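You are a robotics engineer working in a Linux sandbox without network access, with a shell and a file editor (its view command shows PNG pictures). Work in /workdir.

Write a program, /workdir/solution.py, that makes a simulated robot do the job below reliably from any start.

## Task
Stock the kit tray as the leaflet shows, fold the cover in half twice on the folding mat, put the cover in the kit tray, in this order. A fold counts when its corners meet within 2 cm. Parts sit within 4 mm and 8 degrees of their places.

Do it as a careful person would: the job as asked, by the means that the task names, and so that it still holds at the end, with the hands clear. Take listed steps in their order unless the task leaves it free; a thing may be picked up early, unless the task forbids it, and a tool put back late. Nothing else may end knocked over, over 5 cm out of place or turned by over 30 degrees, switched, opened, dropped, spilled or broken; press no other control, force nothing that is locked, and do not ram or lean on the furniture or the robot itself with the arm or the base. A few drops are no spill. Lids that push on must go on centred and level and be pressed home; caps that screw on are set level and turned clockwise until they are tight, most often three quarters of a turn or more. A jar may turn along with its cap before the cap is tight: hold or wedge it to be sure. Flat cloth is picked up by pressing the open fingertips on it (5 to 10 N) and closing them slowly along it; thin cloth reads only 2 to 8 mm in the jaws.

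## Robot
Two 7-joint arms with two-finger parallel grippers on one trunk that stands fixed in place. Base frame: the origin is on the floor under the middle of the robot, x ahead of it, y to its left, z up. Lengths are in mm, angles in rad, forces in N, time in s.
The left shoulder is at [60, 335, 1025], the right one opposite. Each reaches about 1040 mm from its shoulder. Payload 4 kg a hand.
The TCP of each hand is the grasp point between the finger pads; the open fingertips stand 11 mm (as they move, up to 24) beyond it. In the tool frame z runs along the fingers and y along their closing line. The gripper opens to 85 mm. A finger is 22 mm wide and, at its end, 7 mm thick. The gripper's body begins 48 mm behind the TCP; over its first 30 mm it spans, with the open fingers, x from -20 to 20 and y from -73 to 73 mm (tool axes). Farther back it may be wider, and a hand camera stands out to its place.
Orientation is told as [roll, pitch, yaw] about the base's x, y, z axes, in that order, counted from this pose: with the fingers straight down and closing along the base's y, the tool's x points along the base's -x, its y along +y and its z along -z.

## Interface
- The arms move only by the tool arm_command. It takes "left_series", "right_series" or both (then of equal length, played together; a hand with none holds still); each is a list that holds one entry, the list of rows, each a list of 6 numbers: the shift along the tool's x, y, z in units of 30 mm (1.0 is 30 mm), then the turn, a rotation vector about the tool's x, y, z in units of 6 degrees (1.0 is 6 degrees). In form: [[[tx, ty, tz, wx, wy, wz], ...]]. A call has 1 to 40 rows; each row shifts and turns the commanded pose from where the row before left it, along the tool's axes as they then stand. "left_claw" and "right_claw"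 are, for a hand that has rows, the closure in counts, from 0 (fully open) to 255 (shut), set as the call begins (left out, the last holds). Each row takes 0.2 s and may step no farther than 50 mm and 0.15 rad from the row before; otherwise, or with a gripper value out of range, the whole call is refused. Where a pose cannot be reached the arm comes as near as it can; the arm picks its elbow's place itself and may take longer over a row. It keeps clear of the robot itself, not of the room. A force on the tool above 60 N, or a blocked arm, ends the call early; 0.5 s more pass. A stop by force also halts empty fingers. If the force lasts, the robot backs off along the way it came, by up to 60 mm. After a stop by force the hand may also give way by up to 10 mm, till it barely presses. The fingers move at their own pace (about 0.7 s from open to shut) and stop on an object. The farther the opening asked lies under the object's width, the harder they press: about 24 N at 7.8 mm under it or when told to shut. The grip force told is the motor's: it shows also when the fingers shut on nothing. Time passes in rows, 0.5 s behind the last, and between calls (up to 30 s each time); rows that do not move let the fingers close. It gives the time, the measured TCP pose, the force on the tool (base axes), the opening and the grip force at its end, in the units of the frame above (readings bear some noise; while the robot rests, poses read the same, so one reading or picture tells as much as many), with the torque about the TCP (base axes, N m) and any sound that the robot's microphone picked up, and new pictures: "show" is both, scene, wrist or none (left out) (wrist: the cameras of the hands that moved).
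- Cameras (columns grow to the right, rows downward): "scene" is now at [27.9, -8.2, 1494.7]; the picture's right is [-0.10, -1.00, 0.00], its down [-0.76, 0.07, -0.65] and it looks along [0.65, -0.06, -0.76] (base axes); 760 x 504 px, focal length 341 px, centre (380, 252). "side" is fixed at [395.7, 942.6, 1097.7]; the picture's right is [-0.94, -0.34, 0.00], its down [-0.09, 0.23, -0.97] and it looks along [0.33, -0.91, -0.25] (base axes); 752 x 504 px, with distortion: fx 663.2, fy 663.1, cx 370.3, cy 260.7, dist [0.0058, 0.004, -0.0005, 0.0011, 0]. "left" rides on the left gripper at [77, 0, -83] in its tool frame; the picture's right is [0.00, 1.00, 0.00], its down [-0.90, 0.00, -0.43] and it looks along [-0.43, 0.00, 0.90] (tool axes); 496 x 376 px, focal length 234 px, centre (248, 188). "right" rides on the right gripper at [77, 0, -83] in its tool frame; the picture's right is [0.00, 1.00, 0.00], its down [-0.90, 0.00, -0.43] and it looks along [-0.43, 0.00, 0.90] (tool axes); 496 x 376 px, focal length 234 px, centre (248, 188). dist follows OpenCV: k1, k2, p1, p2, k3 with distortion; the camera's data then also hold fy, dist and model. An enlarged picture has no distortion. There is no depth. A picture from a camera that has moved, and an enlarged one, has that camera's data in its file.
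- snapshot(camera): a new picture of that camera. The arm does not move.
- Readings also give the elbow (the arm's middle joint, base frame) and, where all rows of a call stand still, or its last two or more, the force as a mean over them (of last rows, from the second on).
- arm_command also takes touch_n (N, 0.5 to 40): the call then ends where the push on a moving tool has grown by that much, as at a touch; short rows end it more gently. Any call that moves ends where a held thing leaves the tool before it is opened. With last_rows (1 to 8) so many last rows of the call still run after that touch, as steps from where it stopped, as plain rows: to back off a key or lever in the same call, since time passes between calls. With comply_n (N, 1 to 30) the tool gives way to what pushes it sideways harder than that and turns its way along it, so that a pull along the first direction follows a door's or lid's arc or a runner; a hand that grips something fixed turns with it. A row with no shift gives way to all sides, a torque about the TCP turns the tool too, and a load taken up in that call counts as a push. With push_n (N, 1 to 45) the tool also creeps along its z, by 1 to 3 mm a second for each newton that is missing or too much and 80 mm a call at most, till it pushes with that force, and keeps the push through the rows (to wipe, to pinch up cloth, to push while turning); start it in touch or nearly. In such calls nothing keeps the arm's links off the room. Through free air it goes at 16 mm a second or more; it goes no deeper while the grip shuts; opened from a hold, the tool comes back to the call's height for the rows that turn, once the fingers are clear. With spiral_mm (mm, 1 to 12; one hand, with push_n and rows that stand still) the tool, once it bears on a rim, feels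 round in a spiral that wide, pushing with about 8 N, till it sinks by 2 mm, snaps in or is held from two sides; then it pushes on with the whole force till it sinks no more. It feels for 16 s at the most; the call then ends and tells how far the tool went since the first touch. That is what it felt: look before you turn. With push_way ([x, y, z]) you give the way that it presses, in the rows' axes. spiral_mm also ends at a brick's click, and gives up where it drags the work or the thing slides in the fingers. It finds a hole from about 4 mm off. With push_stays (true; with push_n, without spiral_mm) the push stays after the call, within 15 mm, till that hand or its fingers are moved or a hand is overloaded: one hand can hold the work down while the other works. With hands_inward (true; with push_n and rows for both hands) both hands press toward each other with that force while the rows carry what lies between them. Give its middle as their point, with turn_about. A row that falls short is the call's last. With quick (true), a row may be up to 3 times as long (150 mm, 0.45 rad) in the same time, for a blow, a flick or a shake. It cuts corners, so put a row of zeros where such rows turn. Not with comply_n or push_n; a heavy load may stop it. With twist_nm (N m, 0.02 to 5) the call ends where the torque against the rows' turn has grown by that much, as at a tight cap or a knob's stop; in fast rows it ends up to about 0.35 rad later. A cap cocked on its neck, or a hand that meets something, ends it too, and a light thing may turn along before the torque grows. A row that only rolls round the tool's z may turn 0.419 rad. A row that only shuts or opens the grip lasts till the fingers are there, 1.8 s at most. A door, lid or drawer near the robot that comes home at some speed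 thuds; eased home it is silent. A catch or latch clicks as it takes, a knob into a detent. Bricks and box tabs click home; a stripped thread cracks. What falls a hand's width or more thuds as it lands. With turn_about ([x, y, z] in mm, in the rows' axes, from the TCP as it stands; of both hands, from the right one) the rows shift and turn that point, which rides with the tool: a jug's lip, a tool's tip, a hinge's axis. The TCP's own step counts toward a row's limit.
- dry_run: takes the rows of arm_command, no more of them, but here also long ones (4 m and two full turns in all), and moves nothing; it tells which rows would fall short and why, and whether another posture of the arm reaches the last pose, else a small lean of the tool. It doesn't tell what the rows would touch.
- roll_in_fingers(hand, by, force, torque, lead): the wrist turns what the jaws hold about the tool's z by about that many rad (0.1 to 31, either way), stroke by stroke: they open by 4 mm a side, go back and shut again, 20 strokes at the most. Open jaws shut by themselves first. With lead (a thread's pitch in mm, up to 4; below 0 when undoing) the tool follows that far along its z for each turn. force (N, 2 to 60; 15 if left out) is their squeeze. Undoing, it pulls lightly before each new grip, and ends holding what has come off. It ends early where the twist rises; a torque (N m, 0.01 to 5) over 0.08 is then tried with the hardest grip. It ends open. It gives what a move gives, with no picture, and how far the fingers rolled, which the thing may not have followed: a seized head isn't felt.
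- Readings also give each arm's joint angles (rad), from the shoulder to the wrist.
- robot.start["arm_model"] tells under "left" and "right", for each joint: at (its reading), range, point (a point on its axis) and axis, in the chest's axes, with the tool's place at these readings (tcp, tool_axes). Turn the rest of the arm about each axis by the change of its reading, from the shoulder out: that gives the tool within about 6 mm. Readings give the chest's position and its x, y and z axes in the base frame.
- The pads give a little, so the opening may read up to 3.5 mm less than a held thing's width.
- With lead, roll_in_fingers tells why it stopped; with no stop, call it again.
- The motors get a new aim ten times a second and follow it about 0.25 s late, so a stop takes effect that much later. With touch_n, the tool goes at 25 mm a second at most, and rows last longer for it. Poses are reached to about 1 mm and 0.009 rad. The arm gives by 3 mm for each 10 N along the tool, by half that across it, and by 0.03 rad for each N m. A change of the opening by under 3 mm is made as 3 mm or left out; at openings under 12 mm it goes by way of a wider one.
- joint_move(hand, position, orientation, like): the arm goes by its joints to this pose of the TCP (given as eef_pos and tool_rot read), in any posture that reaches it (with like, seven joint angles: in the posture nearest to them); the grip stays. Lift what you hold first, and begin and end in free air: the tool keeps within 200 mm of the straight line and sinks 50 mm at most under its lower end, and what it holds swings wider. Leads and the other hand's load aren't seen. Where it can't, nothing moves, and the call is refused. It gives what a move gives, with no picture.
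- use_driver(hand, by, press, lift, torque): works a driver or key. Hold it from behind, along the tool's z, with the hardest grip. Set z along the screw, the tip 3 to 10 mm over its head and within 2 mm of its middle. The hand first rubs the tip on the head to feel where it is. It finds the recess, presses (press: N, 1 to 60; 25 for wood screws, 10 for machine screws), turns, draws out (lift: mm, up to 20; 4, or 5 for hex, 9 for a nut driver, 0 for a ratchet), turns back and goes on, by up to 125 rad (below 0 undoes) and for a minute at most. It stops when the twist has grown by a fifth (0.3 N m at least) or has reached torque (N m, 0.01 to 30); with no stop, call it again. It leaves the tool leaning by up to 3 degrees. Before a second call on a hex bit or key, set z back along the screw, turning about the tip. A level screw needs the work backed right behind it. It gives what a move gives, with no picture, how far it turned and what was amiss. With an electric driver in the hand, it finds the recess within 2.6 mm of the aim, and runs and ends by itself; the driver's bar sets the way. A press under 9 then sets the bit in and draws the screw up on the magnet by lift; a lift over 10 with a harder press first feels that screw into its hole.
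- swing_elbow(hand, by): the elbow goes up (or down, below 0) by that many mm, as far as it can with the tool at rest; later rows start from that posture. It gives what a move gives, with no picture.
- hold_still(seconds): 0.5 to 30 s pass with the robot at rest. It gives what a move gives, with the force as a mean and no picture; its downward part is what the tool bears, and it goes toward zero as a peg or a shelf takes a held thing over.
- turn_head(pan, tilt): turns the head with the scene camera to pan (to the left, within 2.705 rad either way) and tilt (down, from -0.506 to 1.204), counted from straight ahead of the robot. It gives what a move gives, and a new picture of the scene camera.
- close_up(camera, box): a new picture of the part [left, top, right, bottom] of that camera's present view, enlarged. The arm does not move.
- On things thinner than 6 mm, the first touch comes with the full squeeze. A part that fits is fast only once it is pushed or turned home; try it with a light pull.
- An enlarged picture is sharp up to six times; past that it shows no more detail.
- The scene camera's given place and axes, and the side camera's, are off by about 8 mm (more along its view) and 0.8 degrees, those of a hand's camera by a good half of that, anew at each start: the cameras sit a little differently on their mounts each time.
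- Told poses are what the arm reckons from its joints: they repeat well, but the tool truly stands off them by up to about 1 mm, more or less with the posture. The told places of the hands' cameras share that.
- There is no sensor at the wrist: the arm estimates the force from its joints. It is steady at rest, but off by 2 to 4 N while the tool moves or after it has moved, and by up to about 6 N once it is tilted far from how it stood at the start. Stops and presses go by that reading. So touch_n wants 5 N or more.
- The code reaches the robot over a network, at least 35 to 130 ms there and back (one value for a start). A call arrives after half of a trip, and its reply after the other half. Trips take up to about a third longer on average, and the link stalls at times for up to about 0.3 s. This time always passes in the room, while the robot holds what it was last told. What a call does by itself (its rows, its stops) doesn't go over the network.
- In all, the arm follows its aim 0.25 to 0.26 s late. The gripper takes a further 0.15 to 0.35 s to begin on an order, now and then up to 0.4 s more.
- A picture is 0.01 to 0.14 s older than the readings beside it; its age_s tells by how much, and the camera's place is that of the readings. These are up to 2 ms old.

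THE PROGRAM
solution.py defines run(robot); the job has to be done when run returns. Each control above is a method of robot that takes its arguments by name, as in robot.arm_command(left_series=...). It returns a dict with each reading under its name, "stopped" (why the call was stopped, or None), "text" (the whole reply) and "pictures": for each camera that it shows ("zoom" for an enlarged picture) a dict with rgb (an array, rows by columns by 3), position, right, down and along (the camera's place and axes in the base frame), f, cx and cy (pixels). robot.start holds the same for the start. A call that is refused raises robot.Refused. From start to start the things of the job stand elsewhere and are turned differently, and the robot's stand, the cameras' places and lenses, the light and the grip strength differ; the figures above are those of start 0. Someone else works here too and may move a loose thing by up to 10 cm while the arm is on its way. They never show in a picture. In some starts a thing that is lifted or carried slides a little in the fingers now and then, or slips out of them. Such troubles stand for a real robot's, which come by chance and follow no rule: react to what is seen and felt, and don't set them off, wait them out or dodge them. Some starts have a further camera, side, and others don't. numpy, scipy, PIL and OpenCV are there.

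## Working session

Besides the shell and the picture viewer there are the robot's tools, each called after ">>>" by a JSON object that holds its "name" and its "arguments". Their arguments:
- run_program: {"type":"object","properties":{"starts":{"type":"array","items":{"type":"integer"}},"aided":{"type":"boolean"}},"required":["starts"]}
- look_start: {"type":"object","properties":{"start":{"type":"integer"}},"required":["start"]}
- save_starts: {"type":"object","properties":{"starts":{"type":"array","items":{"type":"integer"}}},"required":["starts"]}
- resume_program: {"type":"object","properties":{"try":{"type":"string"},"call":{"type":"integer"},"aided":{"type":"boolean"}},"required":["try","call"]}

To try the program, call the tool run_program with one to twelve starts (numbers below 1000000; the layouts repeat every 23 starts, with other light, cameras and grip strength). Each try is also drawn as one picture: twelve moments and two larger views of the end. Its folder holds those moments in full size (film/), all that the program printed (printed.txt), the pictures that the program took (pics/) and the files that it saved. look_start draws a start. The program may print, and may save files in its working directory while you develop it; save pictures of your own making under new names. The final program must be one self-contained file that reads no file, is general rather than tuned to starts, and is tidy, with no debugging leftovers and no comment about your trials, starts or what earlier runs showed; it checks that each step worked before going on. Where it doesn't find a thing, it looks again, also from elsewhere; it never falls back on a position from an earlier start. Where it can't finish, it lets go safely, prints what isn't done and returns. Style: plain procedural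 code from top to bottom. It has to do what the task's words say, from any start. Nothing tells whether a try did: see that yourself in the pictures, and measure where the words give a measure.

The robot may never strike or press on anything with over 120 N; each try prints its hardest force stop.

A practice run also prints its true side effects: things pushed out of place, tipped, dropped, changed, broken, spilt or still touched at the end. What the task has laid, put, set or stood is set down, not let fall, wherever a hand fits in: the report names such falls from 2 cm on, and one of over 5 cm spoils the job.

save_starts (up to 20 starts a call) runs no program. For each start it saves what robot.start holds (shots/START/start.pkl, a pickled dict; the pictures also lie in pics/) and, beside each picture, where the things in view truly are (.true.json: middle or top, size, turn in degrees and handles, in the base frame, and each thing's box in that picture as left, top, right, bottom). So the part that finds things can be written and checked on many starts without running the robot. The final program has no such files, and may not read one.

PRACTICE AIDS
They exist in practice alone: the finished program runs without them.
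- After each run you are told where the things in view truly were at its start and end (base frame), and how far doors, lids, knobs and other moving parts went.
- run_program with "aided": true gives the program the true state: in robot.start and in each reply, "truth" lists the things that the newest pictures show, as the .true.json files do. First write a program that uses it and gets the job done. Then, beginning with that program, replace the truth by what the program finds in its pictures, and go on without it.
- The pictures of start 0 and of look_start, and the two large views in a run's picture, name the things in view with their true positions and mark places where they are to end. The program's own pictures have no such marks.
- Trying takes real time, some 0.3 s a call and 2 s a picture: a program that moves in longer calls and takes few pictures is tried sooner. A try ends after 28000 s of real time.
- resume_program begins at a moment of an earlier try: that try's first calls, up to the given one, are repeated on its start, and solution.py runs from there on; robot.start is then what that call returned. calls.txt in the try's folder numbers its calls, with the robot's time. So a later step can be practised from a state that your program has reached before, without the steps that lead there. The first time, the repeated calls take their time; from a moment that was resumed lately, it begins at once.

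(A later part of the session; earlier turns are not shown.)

```bash
cd /workdir/dev; cat cloth.py
```

```text
def mat_top():
    return room["table"] + MAT_TOP


def is_cover(rgb):
    return (tint(rgb, 0, 2) > 0.2) & (tint(rgb, 1, 2) > 0.14) & (abs(tint(rgb, 0, 1) - 0.13) < 0.15)


def cover_outline(picture, low, high):
    """The cover's outline on the mat's level, anticlockwise with a point every 2 mm, or None."""
    grid = lattice(low, high, 1.0)
    yellow = np.uint8(is_cover(cv2.blur(plan_view(picture, grid, mat_top() + 1.5), (3, 3))))
    contours = cv2.findContours(cv2.morphologyEx(yellow, cv2.MORPH_OPEN, np.ones((3, 3))), cv2.RETR_EXTERNAL, cv2.CHAIN_APPROX_NONE)[0]
    contour = max(contours, key=cv2.contourArea, default=None)
    if contour is None or cv2.contourArea(contour) < 1500:
        return None
    points = grid[contour[:, 0, 1], contour[:, 0, 0]]
    points = sum(np.roll(points, shift, axis=0) for shift in range(-2, 3)) / 5
    points = points[::1 if cv2.contourArea(np.float32(points), oriented=True) > 0 else -1]
    run = np.r_[0, np.cumsum(np.linalg.norm(np.diff(points, axis=0), axis=1))]
    return np.column_stack([np.interp(np.arange(0, run[-1], 2.0), run, values) for values in points.T])


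def area(outline):
    return cv2.contourArea(np.float32(outline))


def cross(a, b):
    return a[..., 0] * b[..., 1] - a[..., 1] * b[..., 0]


def tips_of(outline):
    """The outline's pointed places: where they are, their two legs, and how far they are from a crisp right angle."""
    angles, tips = 0, []
    for span in (20, 10):
        back, ahead = np.roll(outline, span, axis=0) - outline, np.roll(outline, -span, axis=0) - outline
        angles = angles + np.arctan2(cross(ahead, back), (ahead * back).sum(1)) % (2 * np.pi) / 2
    for index in np.flatnonzero((angles < 2.45) & (angles == minimum_filter1d(angles, 25, mode="wrap"))):
        legs, middles, bend = [], [], 0.0
        for side in (-1, 1):
            points = outline[(index + side * np.arange(4, 26)) % len(outline)]
            way, across = np.linalg.svd(points - points.mean(0))[2]
            legs.append(way * np.sign(way @ (points[-1] - points[0])))
            middles.append(points.mean(0))
            bend += np.std(points @ across)
        apex = middles[0] + legs[0] * cross(middles[1] - middles[0], legs[1]) / (cross(legs[0], legs[1]) + 1e-9)
        blunt = norm(apex - outline[index])
        flaw = bend / 3 + max(blunt - 2, 0) / 8 + abs(np.arccos(legs[0] @ legs[1]) - np.pi / 2) / 0.5
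        tips.append(dict(place=apex if blunt < 5 else outline[index], legs=legs, flaw=min(flaw, 3),
                         outward=-unit(unit(back[index]) + unit(ahead[index]))))
    return tips


def view_cover(robot):
    """The cover's outline as the scene camera shows it, looking wider if it is not wholly on the mat."""
    for spare in (40, 250):
        low, high = room["mat"][:2] - MAT_SIZE / 2 - spare, room["mat"][:2] + MAT_SIZE / 2 + spare + 30
        picture = zoom_on(robot, "scene", room["scene"], at_level([low, high, (low[0], high[1]), (high[0], low[1])], mat_top()))
        outline = cover_outline(picture, low, high)
        if outline is not None and (spare > 40 or (outline.min(0) > low + 3).all() and (outline.max(0) < high - 4).all()):
            return outline
    raise RuntimeError("the cover was not found")


def see_cover(robot):
    move(robot, {hand: parked(hand) for hand in HANDS}, grip={hand: PINCH for hand in HANDS})
    return view_cover(robot)


def corners_of(outline):
    """Near right, far right, far left and near left corner of the four straight sides that fit the outline best."""
    centre, _, degrees = cv2.minAreaRect(np.float32(outline))
    local = base_to_local(np.r_[centre, wrap(np.radians(degrees), np.pi / 2)], outline)
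    ends, lines = [np.argmax(local @ way) for way in ((-1, -1), (1, -1), (1, 1), (-1, 1))], []
    for first, last in zip(ends, np.roll(ends, -1)):
        points = outline[(first + np.int32(np.linspace(0.12, 0.88, 40) * ((last - first) % len(outline)))) % len(outline)]
        lines.append(cv2.fitLine(np.float32(points), cv2.DIST_L1, 0, 0.01, 0.01).reshape(2, 2))
    return np.array([point + way * cross(other - point, along) / (cross(way, along) + 1e-9)
                     for (way, point), (along, other) in zip(lines, np.roll(lines, 1, axis=0))], float)


def sides_of(corners):
    """Lengths of the right, far, left and near side."""
    return np.linalg.norm(np.roll(corners, -1, axis=0) - corners, axis=1)


def raggedness(outline, corners):
    """How far the outline strays from the four-sided figure at most."""
    strays = [abs(cv2.pointPolygonTest(np.float32(corners), point.tolist(), True)) for point in outline[::2]]
    return max(max(strays), np.linalg.norm(corners[:, None] - outline, axis=-1).min(1).max() * 0.7)


def pinch_pose(hand, spot, closing):
    """The pose that stands both open fingertips on the mat around the spot, or None."""
    pose = reaching(hand, at_level(spot, mat_top() + 80), yaw_for(hand, closing), heading(closing + np.pi / 2), most=0.8, tip=tip_length(PINCH))
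    if pose is None:
        return None
    return shifted(pose, *unit(pose[4:]) * min(30 * norm(pose[4:]), 6), 11 * np.sin(norm(pose[4:])) - 80)


def plan_pinch(hand, place, outward, closing=None):
    """The best way to pinch a tip or an edge, with the jaws closing as nearly as may be along the given bearing."""
    plan = dict(place=place, outward=outward, cost=np.inf, pose=None)
    closing = bearing(outward) if closing is None else closing
    for change in sorted(0.2 * np.arange(-8, 9), key=abs):
        way, off = closing + change, wrap(closing + change - bearing(outward))
        if abs(off) > 1.25 or abs(change) > plan["cost"]:
            continue
        spot = place - 9 * heading(way) + 14 * np.clip(off / 0.7, -1, 1) * heading(way + np.pi / 2)
        pose = pinch_pose(hand, spot, way)
        if pose is not None and abs(change) + 1.5 * norm(pose[4:]) < plan["cost"]:
            plan.update(cost=abs(change) + 1.5 * norm(pose[4:]), pose=pose)
    if outside(room["mat"], MAT_SIZE, place) > 0 and place[0] < room["mat"][0] - MAT_SIZE[0] / 2:
        plan["cost"] += 3
    return plan


def arms_gap(plans):
    """The least distance between the two hands and forearms, with the elbows up."""
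    lines = []
    for hand, plan in plans.items():
        wrist = plan["pose"][:3] - WRIST_TO_TCP * axes(plan["pose"])[:, 2]
        lines.append(np.linspace([plan["pose"][:3], wrist - FOREARM * forearm_way(hand, wrist)], wrist, 8).reshape(-1, 3))
    return np.linalg.norm(lines[0][:, None] - lines[1], axis=-1).min()


def edge_near(picture, place, outward):
    """The cover's outermost point near the place, or None if the cover does not end there."""
    grid = lattice(place - 42, place + 42.5, 1.0)
    yellow = cv2.morphologyEx(np.uint8(is_cover(plan_view(picture, grid, mat_top() + 2))), cv2.MORPH_OPEN, np.ones((3, 3)))
    points = grid[(yellow > 0) & (np.linalg.norm(grid - place, axis=-1) < 42)] - place
    if len(points) < 50:
        return None
    best = points[np.argmax(points @ outward - 0.3 * abs(cross(points, outward)))]
    return place + best if norm(best) < 36 else None


def grips_cloth(hand):
    return 0.7 < opening(hand) < 20


def pressing(hand, force):
    return dict(push_n=float(force + np.clip(now[hand + "_force"][2], -2, 4)), push_way=(measured(hand)[1].T @ -UP).tolist())


def press_and_close(robot, hand, force=8):
    press = pressing(hand, force)
    stay(robot, [hand], 7, **press)
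    stay(robot, [hand], 4, grip={hand: 0}, **press)
    return opening(hand) > 1.2


def pinch_once(robot, hand, plan, attempt):
    found = edge_near(snap(robot, hand), plan["place"], plan["outward"])
    LOG('edge', hand, plan["place"], found)
    if found is None:
        return None
    pose = shifted(plan["pose"], *(found - plan["place"] - 7 * attempt * plan["outward"]))
    if not move(robot, {hand: [shifted(pose, z=30), shifted(pose, z=6)]}):
        return None
    return press_and_close(robot, hand, 8 + attempt)


def pinch(robot, plans):
    """Look at each spot from close by, press the open fingertips on it and close them. True if each hand holds."""
    if any(plan["pose"] is None for plan in plans.values()):
        return False
    if not move(robot, {hand: shifted(plan["pose"], z=90) for hand, plan in plans.items()}, rest=2,
                grip={hand: PINCH for hand in plans}):
        return False
    for hand, plan in plans.items():
        for attempt in range(3):
            holds = pinch_once(robot, hand, plan, attempt)
            if holds:
                break
            if holds is None or attempt == 2:
                return False
            move(robot, {hand: shifted(here(hand), z=6)}, rest=2, grip={hand: PINCH})
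            move(robot, {hand: shifted(plan["pose"], z=90)}, rest=2)
    return True


def held_at(hand, place, height, yaw):
    """The pose that holds the pinched cloth this high over the mat."""
    return reaching(hand, at_level(place, mat_top() + height), yaw, tip=tip_length(0))


def pinch_point(hand):
    place, tool = measured(hand)
    return place + tip_length(0) * tool[:, 2]


def carry_cloth(robot, routes, **options):
    """Move the pinches along (x, y, height, yaw) routes; True if that worked and the cloth is still held."""
    goals = {hand: [held_at(hand, point[:2], *point[2:]) for point in route] for hand, route in routes.items()}
    if any(pose is None for poses in goals.values() for pose in poses):
        LOG('no reach', routes)
        return False
    return move(robot, goals, **options) and all(grips_cloth(hand) for hand in routes)


def lay_down(robot, places, stroke, height):
    """Lower the pinches to their places, let go, and stroke the ends that were held flat."""
    def skimming(hand, place):
        pose = held_at(hand, place, 15, here(hand)[3])
        return shifted(pose, z=mat_top() + height - hand_points(pose, 24)[:, 2].min())

    if not (move(robot, {hand: skimming(hand, place) for hand, place in places.items()}, step=10) and all(map(grips_cloth, places))):
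        return False
    LOG('laid', [pinch_point(hand) for hand in places])
    stay(robot, places, 3, grip={hand: 24 for hand in places})
    move(robot, {hand: skimming(hand, place + stroke) for hand, place in places.items()}, step=10)
    move(robot, {hand: held_at(hand, place + stroke, 90, here(hand)[3]) for hand, place in places.items()})
    return True


def give_up_hold(robot):
    """Bring down whatever the hands still hold of the cover, over the mat, and let go."""
    holding = list(filter(grips_cloth, HANDS))
    for hand in sorted(HANDS, key=lambda name: (name in holding, name == "left")):
        point, yaw = pinch_point(hand), here(hand)[3]
        if holding and hand == holding[0] and (point[2] > mat_top() + 80 or outside(room["mat"], MAT_SIZE, point) > 40):
            x, y = room["mat"][:2] - vec(50, 30)
            carry_cloth(robot, {hand: [(*point[:2], 350, yaw), (x, y - 60, 480, yaw), (x, y - 60, 400, yaw), (x, y + 60, 30, yaw)]})
        stay(robot, [hand], 3, grip={hand: PINCH})
        carry_cloth(robot, {hand: [(*pinch_point(hand)[:2], max(120, pinch_point(hand)[2] - mat_top()), yaw)]})
        move(robot, {hand: parked(hand)})


def trail_out(robot, outline):
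    """Hang the cover from the left hand and trail it over the mat; its last tip is a corner, which the right hand takes."""
    middle = outline.mean(0)
    tips = tips_of(outline) + [dict(place=point, outward=unit(point - middle), flaw=4) for point in outline[::40]]
    plans = [plan_pinch("left", tip["place"], tip["outward"]) for tip in tips]
    costs = [plan["cost"] + tip["flaw"] + 1.5 * max(tip["outward"] @ unit(middle), 0) * (tip["flaw"] > 1) for plan, tip in zip(plans, tips)]
    if not pinch(robot, {"left": plans[np.argmin(costs + 1.5 * CHANCE.random(len(costs)))]}):
        return False
    x, y = room["mat"][0] - 60, min(room["mat"][1] - 220, 10)
    if not carry_cloth(robot, {"left": [(*pinch_point("left")[:2], 150, here("left")[3]), (x, y + 40, 560, np.pi)]}, rest=4):
        return False
    route = [(x, y + dy, height, np.pi) for dy, height in ((-10, 520), (130, 400), (340, 200), (500, 70))]
    if not carry_cloth(robot, {"left": route}, step=35):
        return False
    outline, held = view_cover(robot), pinch_point("left")[:2]
    end = outline[np.argmax(np.linalg.norm(outline - held, axis=1))]
    tips = [tip for tip in tips_of(outline) if norm(tip["place"] - held) > norm(end - held) - 20]
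    tip = min(tips, key=lambda tip: tip["flaw"], default=dict(place=end, outward=unit(end - held)))
    return pinch(robot, {"right": plan_pinch("right", tip["place"], tip["outward"])})


def take_edge(robot, outline, last):
    """Pinch the two tips that look most like the ends of one edge, but not the two that were held last."""
    tips, options = tips_of(outline), []
    for first in tips:
        for second in tips:
            line = second["place"] - first["place"]
            fit = (abs(norm(line) - COVER_SIZE + 6) / 20 + (1.2, 0)).min()
            known = [any(norm(tip["place"] - point) < 60 for point in last) for tip in (first, second)]
            if fit < 3.5 and line[1] < 100 and not all(known):
                flaws = [tip["flaw"] + min(3 * min(norm(leg - way) for leg in tip["legs"]), 2)
                         for tip, way in ((first, unit(line)), (second, -unit(line)))]
                options.append((fit + sum(min(flaw, 1.5) if was else flaw for flaw, was in zip(flaws, known)), first, second))
    best = 7.5, None
    for cost, first, second in sorted(options, key=lambda option: option[0])[:6]:
        plans, across = {}, bearing(second["place"] - first["place"]) + np.pi / 2
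        for hand, tip in zip(HANDS, (first, second)):
            off = np.clip(wrap(across - bearing(tip["outward"]), np.pi), -0.9, 0.9)
            plans[hand] = plan_pinch(hand, tip["place"], tip["outward"], bearing(tip["outward"]) + off)
            cost += plans[hand]["cost"] / 2
        if cost < best[0] and arms_gap(plans) > 150:
            best = cost, plans
    LOG('tips', [(np.int32(t["place"]).tolist(), round(float(t["flaw"]), 1)) for t in tips], 'best', round(best[0], 1), [p["place"] for p in (best[1] or {}).values()])
    return best[1] is not None and pinch(robot, best[1])


def lay_out(robot, square):
    """Draw the cover taut between the hands and drag it up over the table's near edge onto the mat."""
    points = {hand: pinch_point(hand)[:2] for hand in HANDS}
    line = points["left"] - points["right"]
    yaws = {hand: here(hand)[3] + wrap(np.pi / 2 - bearing(line)) for hand in HANDS}
    yaws = {hand: yaw + square * wrap(np.pi / 2 - yaw, np.pi) for hand, yaw in yaws.items()}
    yaws = {hand: home_yaw(hand) + np.clip(yaw - home_yaw(hand), -2.2, 2.2) for hand, yaw in yaws.items()}
    near, middle = room["mat"][0] - MAT_SIZE[0] / 2, room["mat"][1] - 30

    def abreast(width, *points):
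        return {hand: [(near + x, middle + side * width / 2, height, yaws[hand]) for x, height in points]
                for hand, side in zip(HANDS, (1, -1))}

    routes = {hand: [(*points[hand] - side * 10 * unit(line), 110, here(hand)[3])] + route
              for (hand, route), side in zip(abreast(max(norm(line) - 25, 200), (60, 420)).items(), (1, -1))}
    if not carry_cloth(robot, routes, rest=2):
        return None
    carry_cloth(robot, abreast(535, (60, 420)), step=3, touch_n=5)
    width = norm(pinch_point("left") - pinch_point("right")) - 12
    LOG('width', width)
    if not all(map(grips_cloth, HANDS)):
        return None
    far, middle = (390, middle - 35) if 280 < width < 335 else (338, middle if width < 430 else middle + 25)
    carry_cloth(robot, abreast(width, (60, 420), (-110, 420), (-110, 110), (far - 130, 60), (far - 25, 28)), step=35)
    places = {hand: vec(*route[0][:2]) for hand, route in abreast(width, (far, 0)).items()}
    return list(places.values()) if all(map(grips_cloth, HANDS)) and lay_down(robot, places, vec(36, 0), 5) else None


def lies_flat(outline):
    corners = corners_of(outline)
    sides = sides_of(corners).reshape(2, 2)
    excess = sides - (COVER_SIZE if sides[0, 0] < sides[0, 1] else COVER_SIZE[::-1])
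    LOG('quad', corners.astype(int).tolist(), sides.ravel(), 'ragged %.1f' % raggedness(outline, corners))
    return (raggedness(outline, corners) < 16 and -12 < excess.min() and excess.max() < 28
            and outside(room["mat"], MAT_SIZE, corners[[0, 3]]).max() < 6 and abs(bearing(corners[1] - corners[0])) < 0.2)


def spread_cover(robot):
    """Open the cover until it lies flat on the mat, square to the robot; gives its corners."""
    last, streak = None, 0
    for attempt in range(9):
        TAG('spread', attempt)
        outline = see_cover(robot)
        if lies_flat(outline):
            return corners_of(outline)
        if area(outline) > 0.35 * COVER_SIZE.prod() and streak < 5 and take_edge(robot, outline, last or []):
            last, streak = lay_out(robot, True), streak + 1
        elif not any(map(grips_cloth, HANDS)) and trail_out(robot, outline):
            last, streak = lay_out(robot, False), 0
        else:
            last = None
        if last is None:
            give_up_hold(robot)
    raise RuntimeError("the cover could not be spread out")
```

```bash
cd /workdir/dev; cat fold.py x18.py survey.py mkr.py
```

```text
def lip_pose(x, y, z, jaws):
    """The right hand pointing at the table's edge, with the end of its lower pad at this height over the table."""
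    pose = vec(x, y, room["table"] + z, -np.pi / 2, CLAMP_LEAN, 0)
    pose[:3] += jaws / 2 * vec(np.cos(CLAMP_LEAN), 0, np.sin(CLAMP_LEAN)) - tip_length(jaws) * axes(pose)[:, 2]
    return pose


def come_to_edge(robot, x, y):
    route = [lip_pose(x - 20, y - 150, 120, CLAMP), lip_pose(x - 10, y, 20, CLAMP), lip_pose(x, y, -26, CLAMP)]
    return move(robot, {"right": route}, grip={"right": CLAMP}, rest=1)


def feel_edge(robot):
    """Find the table's near edge by touch."""
    near, y = room["mat"][0] - MAT_SIZE[0] / 2, room["mat"][1] - 100
    if not come_to_edge(robot, near - 60, y) or move(robot, {"right": lip_pose(near + 10, y, -26, CLAMP)}, step=4, touch_n=5):
        raise RuntimeError("the table's edge was not found")
    room["edge"] = here("right")[0] - lip_pose(0, y, -26, CLAMP)[0]
    LOG('C edge', room["edge"])
    move(robot, {"right": [lip_pose(near - 70, y, -26, CLAMP), lip_pose(near - 80, y - 50, 120, CLAMP), parked("right")]})


def ends_along(picture, place, way, reach):
    """Where the cover begins and ends on the line through the place, counted along its bearing."""
    grid = lattice((-reach, -8), (reach + 0.1, 8.1), 0.5)
    run = grid[is_cover(plan_view(picture, local_to_base(np.r_[place, way], grid), mat_top() + 2)).mean(1) > 0.5, 0, 0]
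    LOG('C along', place, round(way, 2), run[[0, -1]] if len(run) else None)
    return run[[0, -1]] if len(run) else vec(0, 0)


def middle_along(picture, place, way, length):
    first, last = ends_along(picture, place, way, length / 2 + 45)
    return (first + last) / 2 if abs(last - first - length) < 25 else None


def pinch_flat(robot, hand, pose):
    """Pinch up the top layer with both fingertips on the cloth."""
    for force in (8, 10):
        if not move(robot, {hand: [shifted(pose, z=30), shifted(pose, z=8)]}, grip={hand: PINCH}):
            return False
        if press_and_close(robot, hand, force):
            return True
        move(robot, {hand: shifted(here(hand), z=6)}, rest=2, grip={hand: PINCH})
    return False


def first_fold(robot, corners, depth):
    """Lift the cover by the middles of its sides, so that it hangs in halves, and draw it up over the table's edge."""
    across, ahead = unit(corners[2:].mean(0) - corners[:2].mean(0)), bearing(corners[1:3].mean(0) - corners[[0, 3]].mean(0))
    spots = {"left": corners[2:].mean(0) - 22 * across, "right": corners[:2].mean(0) + 22 * across}
    poses = {hand: pinch_pose(hand, spot, ahead) for hand, spot in spots.items()}
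    if any(pose is None for pose in poses.values()):
        return False
    move(robot, {hand: shifted(pose, z=depth / 2 - 15) for hand, pose in poses.items()}, rest=2, grip={hand: PINCH for hand in HANDS})
    for hand, side in zip(HANDS, (1, -1)):
        off = middle_along(snap(robot, hand), spots[hand] - 14 * side * across, ahead, depth)
        if off is None:
            return False
        poses[hand][:2] += off * heading(ahead)
    if not all(pinch_flat(robot, hand, pose) for hand, pose in poses.items()):
        return False
    points, yaws = {hand: pinch_point(hand)[:2] for hand in HANDS}, {hand: here(hand)[3] for hand in HANDS}
    width, high, end = norm(points["left"] - points["right"]), depth / 2 + 35, depth / 2 - 31

    def abreast(*route):
        return {hand: [(room["edge"] + x, room["mat"][1] + side * width / 2, height, yaws[hand] - ahead) for x, height in route]
                for hand, side in zip(HANDS, (1, -1))}

    if not (carry_cloth(robot, {hand: [(*points[hand], height, yaws[hand]) for height in (100, high)] for hand in HANDS}, step=20)
            and carry_cloth(robot, abreast((-51, high), (-51, 110)), step=25)
            and carry_cloth(robot, abreast((39, 60), (end - 21, 24), (end, 12)), step=20)):
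        return False
    stay(robot, HANDS, 3, grip={hand: 30 for hand in HANDS})
    carry_cloth(robot, abreast((end, 100)))
    return True


def clamp_overhang(robot, y):
    """Take both layers where they stand out over the table's edge: one finger under them, one over them."""
    x = room["edge"] - 2
    if not (come_to_edge(robot, x - 30, y)
            and move(robot, {"right": [lip_pose(x + dx, y, z, CLAMP) for dx, z in ((0, -26), (0, 9), (5, 11))]}, step=8)):
        return False
    for jaws in (40, 26, 13, 0):
        move(robot, {"right": lip_pose(x + 5, y, 11, jaws)}, grip={"right": jaws}, rest=1)
    stay(robot, ["right"], 1)
    return opening("right") > 1.6


def second_fold(robot, corners, length):
    """Lift the strip by the middles of its long sides, draw it up over the table's edge and steer its fold toward the tray."""
    along = bearing(corners[2:].mean(0) - corners[:2].mean(0))
    near, far = vec(room["edge"] + 15, corners[[0, 3], 1].mean()), corners[1:3].mean(0) - vec(26, 0)
    if not move(robot, {"left": shifted(pinch_pose("left", far, along), z=length / 2 - 20)}, rest=2, grip={"left": PINCH}):
        return False
    picture = snap(robot, "left")
    offs = [middle_along(picture, place, along, length) for place in (near, far)]
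    crease = ends_along(picture, far, 0, 60)[1]
    if None in offs or abs(crease - 26) > 20:
        return False
    far += (crease - P['inset'], offs[1] + P['left'])
    if not (clamp_overhang(robot, near[1] + offs[0] + P['right']) and pinch_flat(robot, "left", pinch_pose("left", far, along))):
        return False
    C(robot, 'gripped')
    left, right, yaw = pinch_point("left"), pinch_point("right"), here("left")[3]
    (x, y, _), half, quarter = (left + right) / 2, (left - right)[0] / 2 - P['slack'], np.pi / 2
    LOG('C', left, right)

    def carry(*route, step=15):
        goals = {"left": [], "right": []}
        for x, y, height, way, roll in route:
            goals["left"].append(held_at("left", vec(x, y) + half * heading(way), height, yaw + way))
            pose = np.r_[vec(x, y) - half * heading(way), mat_top() + height + P['up'], way - quarter - roll, 1.25 * heading(way)]
            goals["right"].append(shifted(pose, *-tip_length(0) * axes(pose)[:, 2]))
        return all(pose is not None for pose in goals["left"]) and move(robot, goals, step=step) and all(map(grips_cloth, HANDS))

    edge, lane, high, roll = room["edge"], min(room["mat"][1] + 90, 290), length / 2 + 14, P['roll']
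    goal = local_to_base(room["tray"], (BAY - 20, 0))[0] - 11
    bend = [(goal - 110 + 110 * np.sin(way), lane - 110 + 110 * np.cos(way), 14, quarter - way, roll) for way in np.linspace(0, quarter, 7)]
    if not (carry((x, y, 20, 0, 0), (x + 30, y, 120, 0, 0), (x + 40, y, high, 0, 0), step=20)
            and carry((x + 20, lane, high, quarter / 3, 0), (x - 30, lane, high, quarter * 2 / 3, 0), (edge - 52, lane, high, quarter, 0),
                      (edge - 52, lane, 70, quarter, 0), step=25) and C(robot, 'front')
            and carry((edge + 23, lane, 35, quarter, roll / 2), (edge + 83, lane, 16, quarter, roll), bend[0]) and C(robot, 'on')
            and carry(*bend[1:]) and C(robot, 'turned')
            and carry((goal, room["mat"][1] - 205, 14, 0, roll))):
        return False
    C(robot, 'laid')
    stay(robot, HANDS, 3, grip={"left": 30, "right": 14})
    poses = {hand: here(hand) for hand in HANDS}
    move(robot, {"left": [shifted(poses["left"], z=25), shifted(poses["left"], z=100)],
                 "right": [shifted(poses["right"], x=-30, z=10), shifted(poses["right"], x=-60, z=100)]}, step=12)
    return True


def gather_edge(robot, place, outward):
    """Pin all layers with one fingertip and push their edge up against it with the other."""
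    pose = pinch_pose("right", place - (PINCH / 2 - 6) * outward, bearing(outward))
    if pose is None or not move(robot, {"right": shifted(pose, z=90)}, rest=2, grip={"right": PINCH}):
        return False
    found = edge_near(snap(robot, "right"), place, outward)
    if found is None:
        return False
    pose = shifted(pose, *outward * ((found - place) @ outward))
    if not move(robot, {"right": [shifted(pose, z=30), shifted(pose, z=9)]}):
        return False
    press = pressing("right", 9)
    rows = [np.r_[axes(pose).T @ np.r_[-outward * PINCH / 8, 0] / 30, 0, 0, 0].tolist(), [0.0] * 6]
    for part in (0.75, 0.5, 0.25, 0):
        if now["right_force"][2] < press["push_n"] - 3:
            stay(robot, ["right"], 7, **press)
        note(robot.arm_command(right_series=[rows], right_claw=counts(PINCH * part), **press))
    stay(robot, ["right"], 2, **press)
    return opening("right") > 2


def stow_cover(robot, corners, length):
    """Take the folded cover by the middle of its fold and draw it, held low, over the rim into the tray's large bay."""
    fold = corners[:2].mean(0)
    if not gather_edge(robot, fold, unit(fold - corners[2:].mean(0))):
        return False
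    C(robot, 'gathered', 'right')
    rim, end, high = TRAY_SIZE[1] / 2, 2 - length / 2, P['high']
    route = [(*local_to_base(room["tray"], (BAY - 6, y)), height, room["tray"][2] - np.pi)
             for y, height in ((rim + 110, 14), (rim + 50, high), (rim - 30, high), (rim - 110, 25), (end + 20, 16), (end, 14))]
    if not carry_cloth(robot, {"right": [(*pinch_point("right")[:2], 12, here("right")[3])]}, step=15):
        return False
    for k, point in enumerate(route):
        if not carry_cloth(robot, {"right": [point]}, step=15):
            return False
        if k in (1, 2, 3, 5): C(robot, 'drag%d' % k, 't')
    stay(robot, ["right"], 3, grip={"right": 26})
    rise(robot, 150)
    return True


def is_rectangle(outline, size):
    corners = corners_of(outline)
    excess = sides_of(corners).reshape(2, 2) - size
    LOG('C quad', corners.astype(int).tolist(), excess.ravel(), 'ragged %.1f' % raggedness(outline, corners))
    return raggedness(outline, corners) < 25 and np.abs(excess).max() < 30


def fold_cover(robot):
    """Spread the cover and fold it twice; gives the packet's corners and length, or None."""
    corners = spread_cover(robot)
    sides = sides_of(corners)
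    depth, length = COVER_SIZE if sides[0] < sides[1] else COVER_SIZE[::-1]
    TAG('fold 1')
    if not first_fold(robot, corners, depth):
        return None
    outline = see_cover(robot); C(robot, 'strip')
    if not is_rectangle(outline, (depth / 2, length)):
        return None
    TAG('fold 2')
    if not second_fold(robot, corners_of(outline), length):
        return None
    outline = see_cover(robot); C(robot, 'packet')
    return (corners_of(outline), length / 2) if is_rectangle(outline, (depth / 2, length / 2)) else None
def gather_edge(robot, place, outward):
    jaws, tilt = P['bite'] + 6, P['tilt']
    pose = pinch_pose("right", place - (jaws / 2 - 6) * outward, bearing(outward))
    move(robot, {"right": shifted(pose, z=90)}, rest=2, grip={"right": jaws})
    off = ends_along(snap(robot, "right"), place + 35 * heading(bearing(outward) + np.pi / 2), bearing(outward), 30)[1]
    pose = shifted(pose, *outward * off)
    tip = pose[:3] + tip_length(jaws) * axes(pose)[:, 2]
    pose[4:] -= tilt * outward
    pose[:3] = tip - tip_length(jaws) * axes(pose)[:, 2] + UP * tilt * jaws / 2
    move(robot, {"right": [shifted(pose, z=30), shifted(pose, z=9)]})
    press = pressing("right", P['force'])
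    rows = [np.r_[axes(pose).T @ np.r_[-outward * jaws / 8, 0] / 30, 0, 0, 0].tolist(), [0.0] * 6]
    for part in (0.75, 0.5, 0.25, 0):
        if now["right_force"][2] < press["push_n"] - 3:
            stay(robot, ["right"], 7, **press)
        robot.close_up(camera='right', box=[168, 160, 328, 280])
        note(robot.arm_command(right_series=[rows], right_claw=counts(jaws * part), **press))
    stay(robot, ["right"], 2, **press)
    robot.close_up(camera='right', box=[168, 160, 328, 280])
    return opening("right") > 2

def Z(robot, tag):
    p = pinch_point('right')
    zoom_on(robot, 'scene', room['scene'], at_level([p[:2] + d for d in ((-120, -60), (-120, 220), (100, 220), (100, -60))], 742))
    o = np.array(cover()['own_corners'])
    D = np.linalg.norm(o[:, None] - o, axis=-1)[np.triu_indices(4, 1)]
    LOG('C', tag, round(opening('right'), 1), p.round(), (o - np.r_[p[:2], 742]).round().astype(int).tolist(), np.sort(D).astype(int).tolist())

def run(robot):
    robot = resumed(robot); P.update(bite=BITE, tilt=TILT, force=9)
    corners = corners_of(view_cover(robot)); fold = corners[:2].mean(0); fold[0] = corners[:, 0].mean() - 8; length = 207
    gather_edge(robot, fold, unit(fold - corners[2:].mean(0))); Z(robot, 'gathered')
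    p = here('right')
    move(robot, {'right': shifted(p, z=12)}, step=5); Z(robot, 'lift')
    move(robot, {'right': shifted(p, y=-50, z=12)}, step=10); Z(robot, 'low')
    rim, end, high = TRAY_SIZE[1] / 2, 2 - length / 2, 42
    route = [(*local_to_base(room["tray"], (BAY + 4, y)), height, room["tray"][2] - np.pi)
             for y, height in ((rim + 50, high), (rim - 30, high), (rim - 110, 25), (end + 20, 16), (end, 14))]
    carry_cloth(robot, {"right": route[:1]}, step=15); Z(robot, 'high')
    carry_cloth(robot, {"right": route[1:]}, step=15); Z(robot, 'end')
    stay(robot, ["right"], 3, grip={"right": 26}); Z(robot, 'open')
BITE, TILT = 52, 0.0


def over_tray(x, y, z, yaw, lean=0.0):
    """A pose of the right hand given in the tray's frame, leaning towards its camera's side."""
    yaw += room["tray"][2]
    return np.r_[local_to_base(room["tray"], (x, y)), room["table"] + z, yaw, -lean * heading(yaw)]


def parked(hand):
    return vec(430, 600 if hand == "left" else -300, room["table"] + 260, home_yaw(hand), 0, 0)


def face_head(robot, place):
    pan = bearing(place[:2] - vec(30, 0))
    return note(robot.turn_head(pan=pan, tilt=0.83))["pictures"]["scene"]


def find_mat_and_tray(shots):
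    pictures = [developed(camera, picture) for camera, picture in shots]
    table = table_level(pictures)
    mat = find_rectangle(pictures, MAT_SIZE, table)
    tray = None if mat is None else find_rectangle(pictures, TRAY_SIZE, table + 15, mat)
    if tray is not None:
        room.update(mat=mat, tray=tray, table=table)
    return tray is not None


def survey(robot):
    """Look at the table from several sides, calibrate the cameras on it and list the loose parts."""
    shots = [(camera, robot.start["pictures"][camera]) for camera in CAMERAS]
    sides = [0, 500, -500]
    while not find_mat_and_tray(shots):
        if not sides:
            raise RuntimeError("the folding mat and the kit tray were not found")
        shots.append(("scene", face_head(robot, vec(720, sides.pop(0)))))
    room["wall"] = room["tray"][1] - 300
    room["scene"] = face_head(robot, room["mat"][:2] - vec(0, 120))
    mat, table, shots = room["mat"], room["table"], []
    lefts = [reaching("left", vec(mat[0] + x, mat[1] + y, table + z), yaw, least=lean) for x, y, z, yaw, lean in
             ((-70, 150, 280, 1.6, 0), (-130, 120, 290, 3.1, 0.35), (-150, 200, 170, 3.1, 0.2), (-70, 0, 280, 4.6, 0))]
    rights = [over_tray(*pose) for pose in ((-200, 110, 300, -1.57), (-265, -150, 300, -3.14, 0.3), (-200, 0, 170, -3.14, 0.25),
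                                            (-200, -50, 290, -4.6), (-265, 150, 300, -3.14, 0.3))]
    for left, right in zip(lefts + [None], rights):
        move(robot, {"left": parked("left") if left is None else left, "right": right}, rest=2, grip={"left": 85, "right": 85})
        shots += [(hand, robot.snapshot(camera=hand)["pictures"][hand]) for hand in ("right", "left")[:1 + (left is not None)]]
    shots.append(("scene", robot.snapshot(camera="scene")["pictures"]["scene"]))
    find_mat_and_tray(shots)
    balance_colours(shots)
    calibrate(shots, (36, 24, 14))
    views = [developed(camera, picture) for camera, picture in shots if camera == "right"]
    if calibrate(shots, (9, 9), find_parts(views)) > 0.6:
        raise RuntimeError("the cameras could not be calibrated on the mat and the tray")
    views = [developed(camera, picture) for camera, picture in shots if camera == "right"]
    room.update(wall=right_edge(views), parts=find_parts(views))


def look_again(robot, height=300):
    """Find the tray and the loose parts anew, from four places above them."""
    views = []
    for x, y in ((-275, -150), (-275, 0), (-275, 170), (-130, 0)):
        pose = over_tray(x, y, height, -np.pi, 0.3)
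        pose[1] = max(pose[1], room["wall"] + 150)
        move(robot, {"right": pose}, rest=2, grip={"right": 85})
        views.append(snap(robot, "right"))
    level = room["table"] + TRAY_RIM
    for tray in (room["tray"], find_rectangle(views, TRAY_SIZE, level, room["mat"])):
        tray = None if tray is None else fit_rim(views, tray, TRAY_SIZE, level, True)
        if tray is not None:
            room["tray"] = tray
            break
    room["parts"] = find_parts(views)
    return views
# usage: mkr.py RUN expfile  -> solution.py for resume_program, with the room of that run
import sys,pickle,re,subprocess,numpy as np
run,exp=sys.argv[1:3]
line=[l for l in open('/workdir/runs/%s/log.txt'%run) if l.startswith('ROOM')][-1][5:]
am=pickle.load(open('/workdir/shots/0/start.pkl','rb'))['arm_model']
def plain(v):
    if isinstance(v,dict): return {k:plain(x) for k,x in v.items()}
    return np.asarray(v).tolist()
src=''.join(open('/workdir/dev/'+f).read() for f in 'head.py motion.py dbg.py vision.py survey.py stock.py cloth.py fold.py'.split())
src+='''

def resumed(robot):
    array = np.array
    robot = Spy(robot); note(robot.start)
    room.update(%s); room['arm_model'] = %r
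    LOG('ROOM', {k: v for k, v in room.items() if k not in ('arm_model', 'scene')})
    stay(robot, HANDS, 1)
    room['scene'] = snap(robot, 'scene')
    return robot
'''%(line.strip(),plain(am))
src+=open('/workdir/dev/'+exp).read()
open('/workdir/solution.py','w').write(src); compile(src,'s','exec')
```

```bash
cd /workdir/dev; cat stock.py
```

```text
def hand_points(pose, width):
    """Points on the outside of the fingers, the wrist and the hand camera."""
    tip, half = tip_length(width), width / 2
    knuckle = np.clip(half + 35, 64, 73)
    points = [(x, half + y, z) for z in np.arange(tip, tip - 38, -6) for x in (-11, 0, 11) for y in (0, 4, 7.5)]
    points += [(x, half + 13.5, z) for z in np.arange(tip - 6, tip - 38, -6) for x in (-8, 0, 8)]
    points += [(a * x, y, z) for z in (tip - 39, -35, -48, -78) for a in (-1, 0, 1)
               for x, y in ((20, half + 2), (20, half + 18), (14, min(knuckle, half + 34 - z - 25)))]
    points += [(x, -y, z) for x, y, z in points]
    points += [(*radius * heading(angle), z) for z, radius in ((-80, 38), (-115, 40), (-150, 47), (-200, 47), (-310, 52))
               for angle in np.arange(0, 6.2, 0.4)]
    points += [(x, y, z) for x in (60, 80, 98) for y in (-16, 0, 16) for z in (-60, -105)]
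    return pose[:3] + np.array(points) @ axes(pose).T


def gap_to(points, kind, frame, foot=0.0):
    width, height, _ = PARTS[kind]
    if kind == "box":
        beside = outside(frame, vec(width, BOX_LENGTH), points)
    else:
        beside = np.linalg.norm(points[:, :2] - frame[:2], axis=1) - width / 2
    return np.maximum(beside, points[:, 2] - room["table"] - foot - height).min()


def clearance(pose, width, others):
    """The least gap between the hand and the wall, the table, the tray, its kit and the other parts."""
    points = hand_points(pose, width)
    beside = (np.abs(base_to_local(room["tray"], points)[:, None] - TRAY_BLOCKS[:, :2]) - TRAY_BLOCKS[:, 2:4]).max(-1)
    gaps = [np.maximum(beside, points[:, 2:] - room["table"] - TRAY_BLOCKS[:, 4]).min(),
            points[:, 1].min() - room["wall"], points[:, 2].min() - room["table"] + 3]
    gaps += [gap_to(points, kind, place_in_tray(y), TRAY_FLOOR + foot) for kind, y, foot in room["stocked"]]
    return min(gaps + [gap_to(points, *part) for part in others])


def place_in_tray(y):
    return np.r_[local_to_base(room["tray"], (PEG_ROW, y)), room["tray"][2] + np.pi / 2]


def grasp_pose(kind, place, foot, yaw, lean, width):
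    """The pose whose fingertips hold a part that stands on this level."""
    height = PARTS[kind][2] + tip_length(width) * np.cos(lean) + 5 * abs(lean)
    return np.r_[place[:2], foot + height, yaw, -lean * heading(yaw)]


def plan_grasp(kind, frame, others, near):
    """Yaw, lean, width across the jaws and opening of the best grasp: clear, upright and near the given yaw."""
    if kind == "box":
        ways = [(wrap(frame[2], np.pi / 2) - quarter * np.pi / 2) for quarter in range(5)]
        ways = [(yaw, BOX_LENGTH if abs(np.cos(yaw - frame[2])) > 0.5 else PARTS[kind][0]) for yaw in ways]
    else:
        ways = [(yaw, PARTS[kind][0]) for yaw in -np.pi / 12 * np.arange(2, 21)]
    best = (np.inf, None)
    for lean in (0, 0.1, -0.1, 0.2, -0.2, 0.3, 0.45, 0.6):
        for (yaw, width), spare in ((way, spare) for way in ways if -5.4 < way[0] < -0.1 for spare in (18, 10)):
            cost = 25 * abs(lean) + abs(yaw - near) - 0.2 * spare + 12 * (width == BOX_LENGTH)
            pose, jaws = grasp_pose(kind, frame, room["table"], yaw, lean, width), min(width + spare, 85)
            if cost < best[0] and within_reach("right", shifted(pose, z=70)):
                cost += 2 * max(7 - clearance(pose, jaws, others), 0)
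                best = min(best, (cost, (yaw, lean, width, jaws)), key=lambda entry: entry[0])
    return best[1]


def placing_yaw(kind, y, foot, lean):
    width, floor = PARTS[kind][0], room["table"] + TRAY_FLOOR + foot
    yaws = room["tray"][2] - (vec(np.pi) if kind == "box" else np.arange(0.6, 5.3, 0.05))
    return max(yaws, key=lambda yaw: min(clearance(grasp_pose(kind, place_in_tray(y), floor, yaw, lean, width), width + 7,
                                                   room["parts"]), 5) - 0.4 * abs(yaw + 2.3))


def check_tray(robot, yaw):
    """Measure the tray with the hand turned as it will be when placing, so that the camera's error cancels."""
    pose = over_tray(*(vec(-50, 0) + 50 * heading(yaw)), 160, yaw, 0.3)
    if not move(robot, {"right": pose}, rest=2, grip={"right": 85}):
        return False
    tray = fit_rim([snap(robot, "right")], room["tray"], TRAY_SIZE, room["table"] + TRAY_RIM, True)
    LOG('tray', room["tray"], tray)
    if tray is not None:
        room["tray"] = tray
    return tray is not None


def spot_part(picture, kind, frame, radius):
    """The part's frame if the picture shows it within this distance of where it is expected."""
    level = room["table"] + PARTS[kind][1]
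    if kind == "box":
        found = find_box([picture], level)
    else:
        grid = lattice(frame[:2] - 50, frame[:2] + 50, 2.0)
        scores = round_scores(picture, kind, grid, level) * (np.linalg.norm(grid - frame[:2], axis=-1) < radius)
        hole = hole_in(picture, at_level(grid[peak(scores)], level)) if scores.max() > 0.25 else None
        found = None if hole is None else np.r_[hole[0][:2], 0]
    return found if found is not None and norm(found[:2] - frame[:2]) < radius else None


def rise(robot, height):
    """Go straight up, and only then back from the wall and from the limit of the arm's reach."""
    pose = here("right")
    top = shifted(pose, z=max(room["table"] + height - pose[2], 0))
    top = shifted(top, x=0 if within_reach("right", top) else -25, y=max(0, room["wall"] + 100 - pose[1]))
    return move(robot, {"right": [shifted(pose, z=min(70, top[2] - pose[2])), top]})


def approach(robot, pose, jaws):
    """Bring the open hand to 70 mm over a grasp; it turns only where it is well clear of the wall."""
    high = shifted(pose, y=max(0, room["wall"] + 150 - pose[1]), z=110)
    return move(robot, {"right": [shifted(high, x=0 if within_reach("right", high) else -25), shifted(pose, z=70)]},
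                rest=2, grip={"right": jaws})


def close_on(robot, pose, width, jaws):
    move(robot, {"right": pose}, step=10, touch_n=8)
    if now["stopped"]:
        return False
    stay(robot, ["right"], 4, grip={"right": 0})
    if abs(opening("right") - width) < 6:
        return True
    stay(robot, ["right"], 3, grip={"right": jaws})
    return False


def pick_part(robot, part, yaw, lean, width, jaws):
    """Grip a part that stands on the table, looking twice on the way down in case it has been moved."""
    kind, frame = part
    top = room["table"] + PARTS[kind][1]
    if not approach(robot, grasp_pose(kind, frame, room["table"], yaw, lean, width), jaws):
        return False
    for radius in (10, 5):
        found = spot_part(snap(robot, "right"), kind, frame, radius)
        LOG('spot', found)
        if found is None:
            return False
        yaw += wrap(found[2] - frame[2], np.pi)
        frame, pose = found, grasp_pose(kind, found, room["table"], yaw, lean, width)
        if radius == 10:
            move(robot, {"right": shifted(pose, z=top + 10 + tip_length(jaws) - pose[2])}, rest=2)
    if not close_on(robot, pose, width, jaws):
        return False
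    room["parts"] = [other for other in room["parts"] if other is not part]
    place, tool = measured("right")
    room["held"] = dict(kind=kind, width=width, lean=lean, top=tool.T @ (at_level(frame, top) - place), hole=None,
                        axes=tool.T @ turn(UP * (here("right")[3] + np.pi / 2 * (width != BOX_LENGTH))))
    check_hold(robot)
    return True


def check_hold(robot):
    """Measure where the held part's top is in the tool's axes; False if the part is gone or askew."""
    held = room["held"]
    if abs(opening("right") - held["width"]) > 6:
        return False
    place, tool = measured("right")
    top, lie, picture = place + tool @ held["top"], tool @ held["axes"], snap(robot, "right")
    if held["kind"] == "box":
        outline = red_outline(picture)
        if outline is None:
            return False
        fit = least_squares(lambda s: box_misses(picture, outline, top + tool @ s[:3], turn(tool[:, 1] * s[3]) @ lie),
                            np.zeros(4), loss="soft_l1", x_scale=[1, 1, 1, 0.03])
        LOG('hold box', held["top"], fit.x, np.percentile(np.abs(fit.fun), 80))
        held["top"] = held["top"] + fit.x[:3]
        return abs(fit.x[3]) < 0.12
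    picture = zoom_on(robot, "right", picture, top + lattice((-22, -22), (23, 23), 44) @ lie[:, :2].T)
    hole = hole_in(picture, top, 12, lie)
    if hole is None:
        LOG('hold none')
        return False
    held["hole"] = held["hole"] or hole[1:]
    scale, squeeze = held["hole"][0] / hole[1], hole[2] / hole[1] * held["hole"][0] / held["hole"][1]
    LOG('hold', held["top"], 'level', tool.T @ (hole[0] - place), 'scale %.3f squeeze %.3f' % (scale, squeeze), np.array(hole[1:]))
    if norm(hole[0] - top) > 1 or abs(scale - 1) > 0.02:
        top = picture["position"] + (hole[0] - picture["position"]) * scale
    else:
        top = hole[0]
    held["top"] = tool.T @ (top - place)
    return abs(squeeze - 1) < 0.1


def holding_at(place, foot, yaw):
    """The pose that puts the held part's foot on this level over the place."""
    held = room["held"]
    pose = np.r_[place[:2], foot + PARTS[held["kind"]][1], yaw, -held["lean"] * heading(yaw)]
    pose[:3] -= axes(pose) @ held["top"]
    return pose


def carry_to(robot, place, yaw):
    """Carry the held part over the place, no higher than it takes to clear what stands on the way."""
    start, turned = here("right"), here("right")[3]
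    way = np.linspace(start[:2], place[:2], 20)
    things = [(frame, PARTS[kind][1]) for kind, frame in room["parts"]]
    things += [(place_in_tray(y), TRAY_FLOOR + foot + PARTS[kind][1]) for kind, y, foot in room["stocked"]]
    tops = [top for frame, top in things if np.linalg.norm(way - frame[:2], axis=1).min() < 80]
    foot = room["table"] + max(tops + [PEG_TOP]) + 9
    origin = start[:3] + axes(start) @ room["held"]["top"]
    route = [holding_at(origin, foot, turned), holding_at(place, foot, yaw)]
    if start[1] < room["wall"] + 130:
        route.insert(1, holding_at(vec(origin[0], room["wall"] + 130), foot, turned))
    return move(robot, {"right": route}, step=28, rest=1)


def let_go(robot):
    stay(robot, ["right"], 3, grip={"right": min(opening("right") + 6.5, 85)})
    room["held"] = None
    rise(robot, 140)


def set_down(robot):
    """Stand the held part on a free spot beside the tray."""
    def merit(spot, yaw):
        pose = holding_at(spot, room["table"], yaw)
        space = min([norm(spot - frame[:2]) for _, frame in room["parts"]] + [110])
        return (space / 5 + min(clearance(pose, room["held"]["width"] + 8, room["parts"]), 12) * 2 - abs(yaw - here("right")[3])
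                - norm(spot - here("right")[:2]) / 60 - 100 * (not within_reach("right", shifted(pose, z=70))))

    spots = local_to_base(room["tray"], [(-225, y) for y in range(-160, 240, 30)] + [(x, 215) for x in (-160, -120)])
    spot, yaw = max(((spot, yaw) for spot in spots for yaw in -np.pi / 4 * np.arange(1, 7)), key=lambda option: merit(*option))
    if carry_to(robot, spot, yaw) and move(robot, {"right": holding_at(spot, room["table"] + 25, yaw)}):
        move(robot, {"right": holding_at(spot, room["table"] - 8, yaw)}, step=4, touch_n=6)
    let_go(robot)


def seat_part(robot, y, foot, yaw):
    """Carry the held part to its place in the tray and slide it home. True if it got there."""
    place, floor = place_in_tray(y), room["table"] + TRAY_FLOOR + foot
    entry = room["table"] + (TRAY_RIM if room["held"]["kind"] == "box" else PEG_TOP)
    if not (carry_to(robot, place, yaw) and check_hold(robot)):
        return False
    picture, level = snap(robot, "right"), room["table"] + TRAY_RIM
    marks = rim_points(picture, room["tray"], TRAY_SIZE, level, 12, True)
    LOG('rim', len(marks), np.median(rim_misses(picture, marks, room["tray"], TRAY_SIZE, level)) if len(marks) else None)
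    seat = holding_at(place, floor, yaw)
    if not move(robot, {"right": holding_at(place, entry + 4, yaw)}, step=20, rest=1):
        return False
    move(robot, {"right": shifted(seat, z=-6)}, step=5, touch_n=7)
    if here("right")[2] > seat[2] + 5:
        stay(robot, ["right"], 3, push_n=10, spiral_mm=5, push_way=(axes(seat).T @ -UP).tolist())
    LOG('seated', here("right") - seat)
    return here("right")[2] < seat[2] + 5


def stock_part(robot, kind, y, foot):
    near = placing_yaw(kind, y, foot, 0)
    plans = [(part, plan_grasp(*part, [other for other in room["parts"] if other is not part], near))
             for part in room["parts"] if part[0] == kind]
    plans = sorted(((part, plan) for part, plan in plans if plan is not None), key=lambda entry: abs(entry[1][1]))
    if not plans:
        return False
    part, plan = plans[0]
    LOG('plan', part, np.array(plan))
    if not (check_tray(robot, placing_yaw(kind, y, foot, plan[1])) and pick_part(robot, part, *plan)):
        return False
    return plan[2] != BOX_LENGTH and seat_part(robot, y, foot, placing_yaw(kind, y, foot, plan[1]))


def stock_tray(robot):
    for kind, y, foot in KIT:
        for attempt in range(6):
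            TAG(kind, y, foot, attempt)
            if stock_part(robot, kind, y, foot):
                let_go(robot)
                room["stocked"].append((kind, y, foot))
                break
            stay(robot, ["right"], 2)
            if room["held"] and opening("right") > 15:
                set_down(robot)
            room["held"] = None
            rise(robot, 150)
            look_again(robot, 300 - 50 * (attempt % 2))
        else:
            raise RuntimeError("the %s could not be put into the tray" % kind)


def begin(robot):
    note(robot.start)
    room.update(arm_model=robot.start["arm_model"], wall=-560.0, stocked=[], held=None,
                error={camera: np.zeros(6) for camera in CAMERAS}, gain={camera: np.ones(3) for camera in CAMERAS})
```

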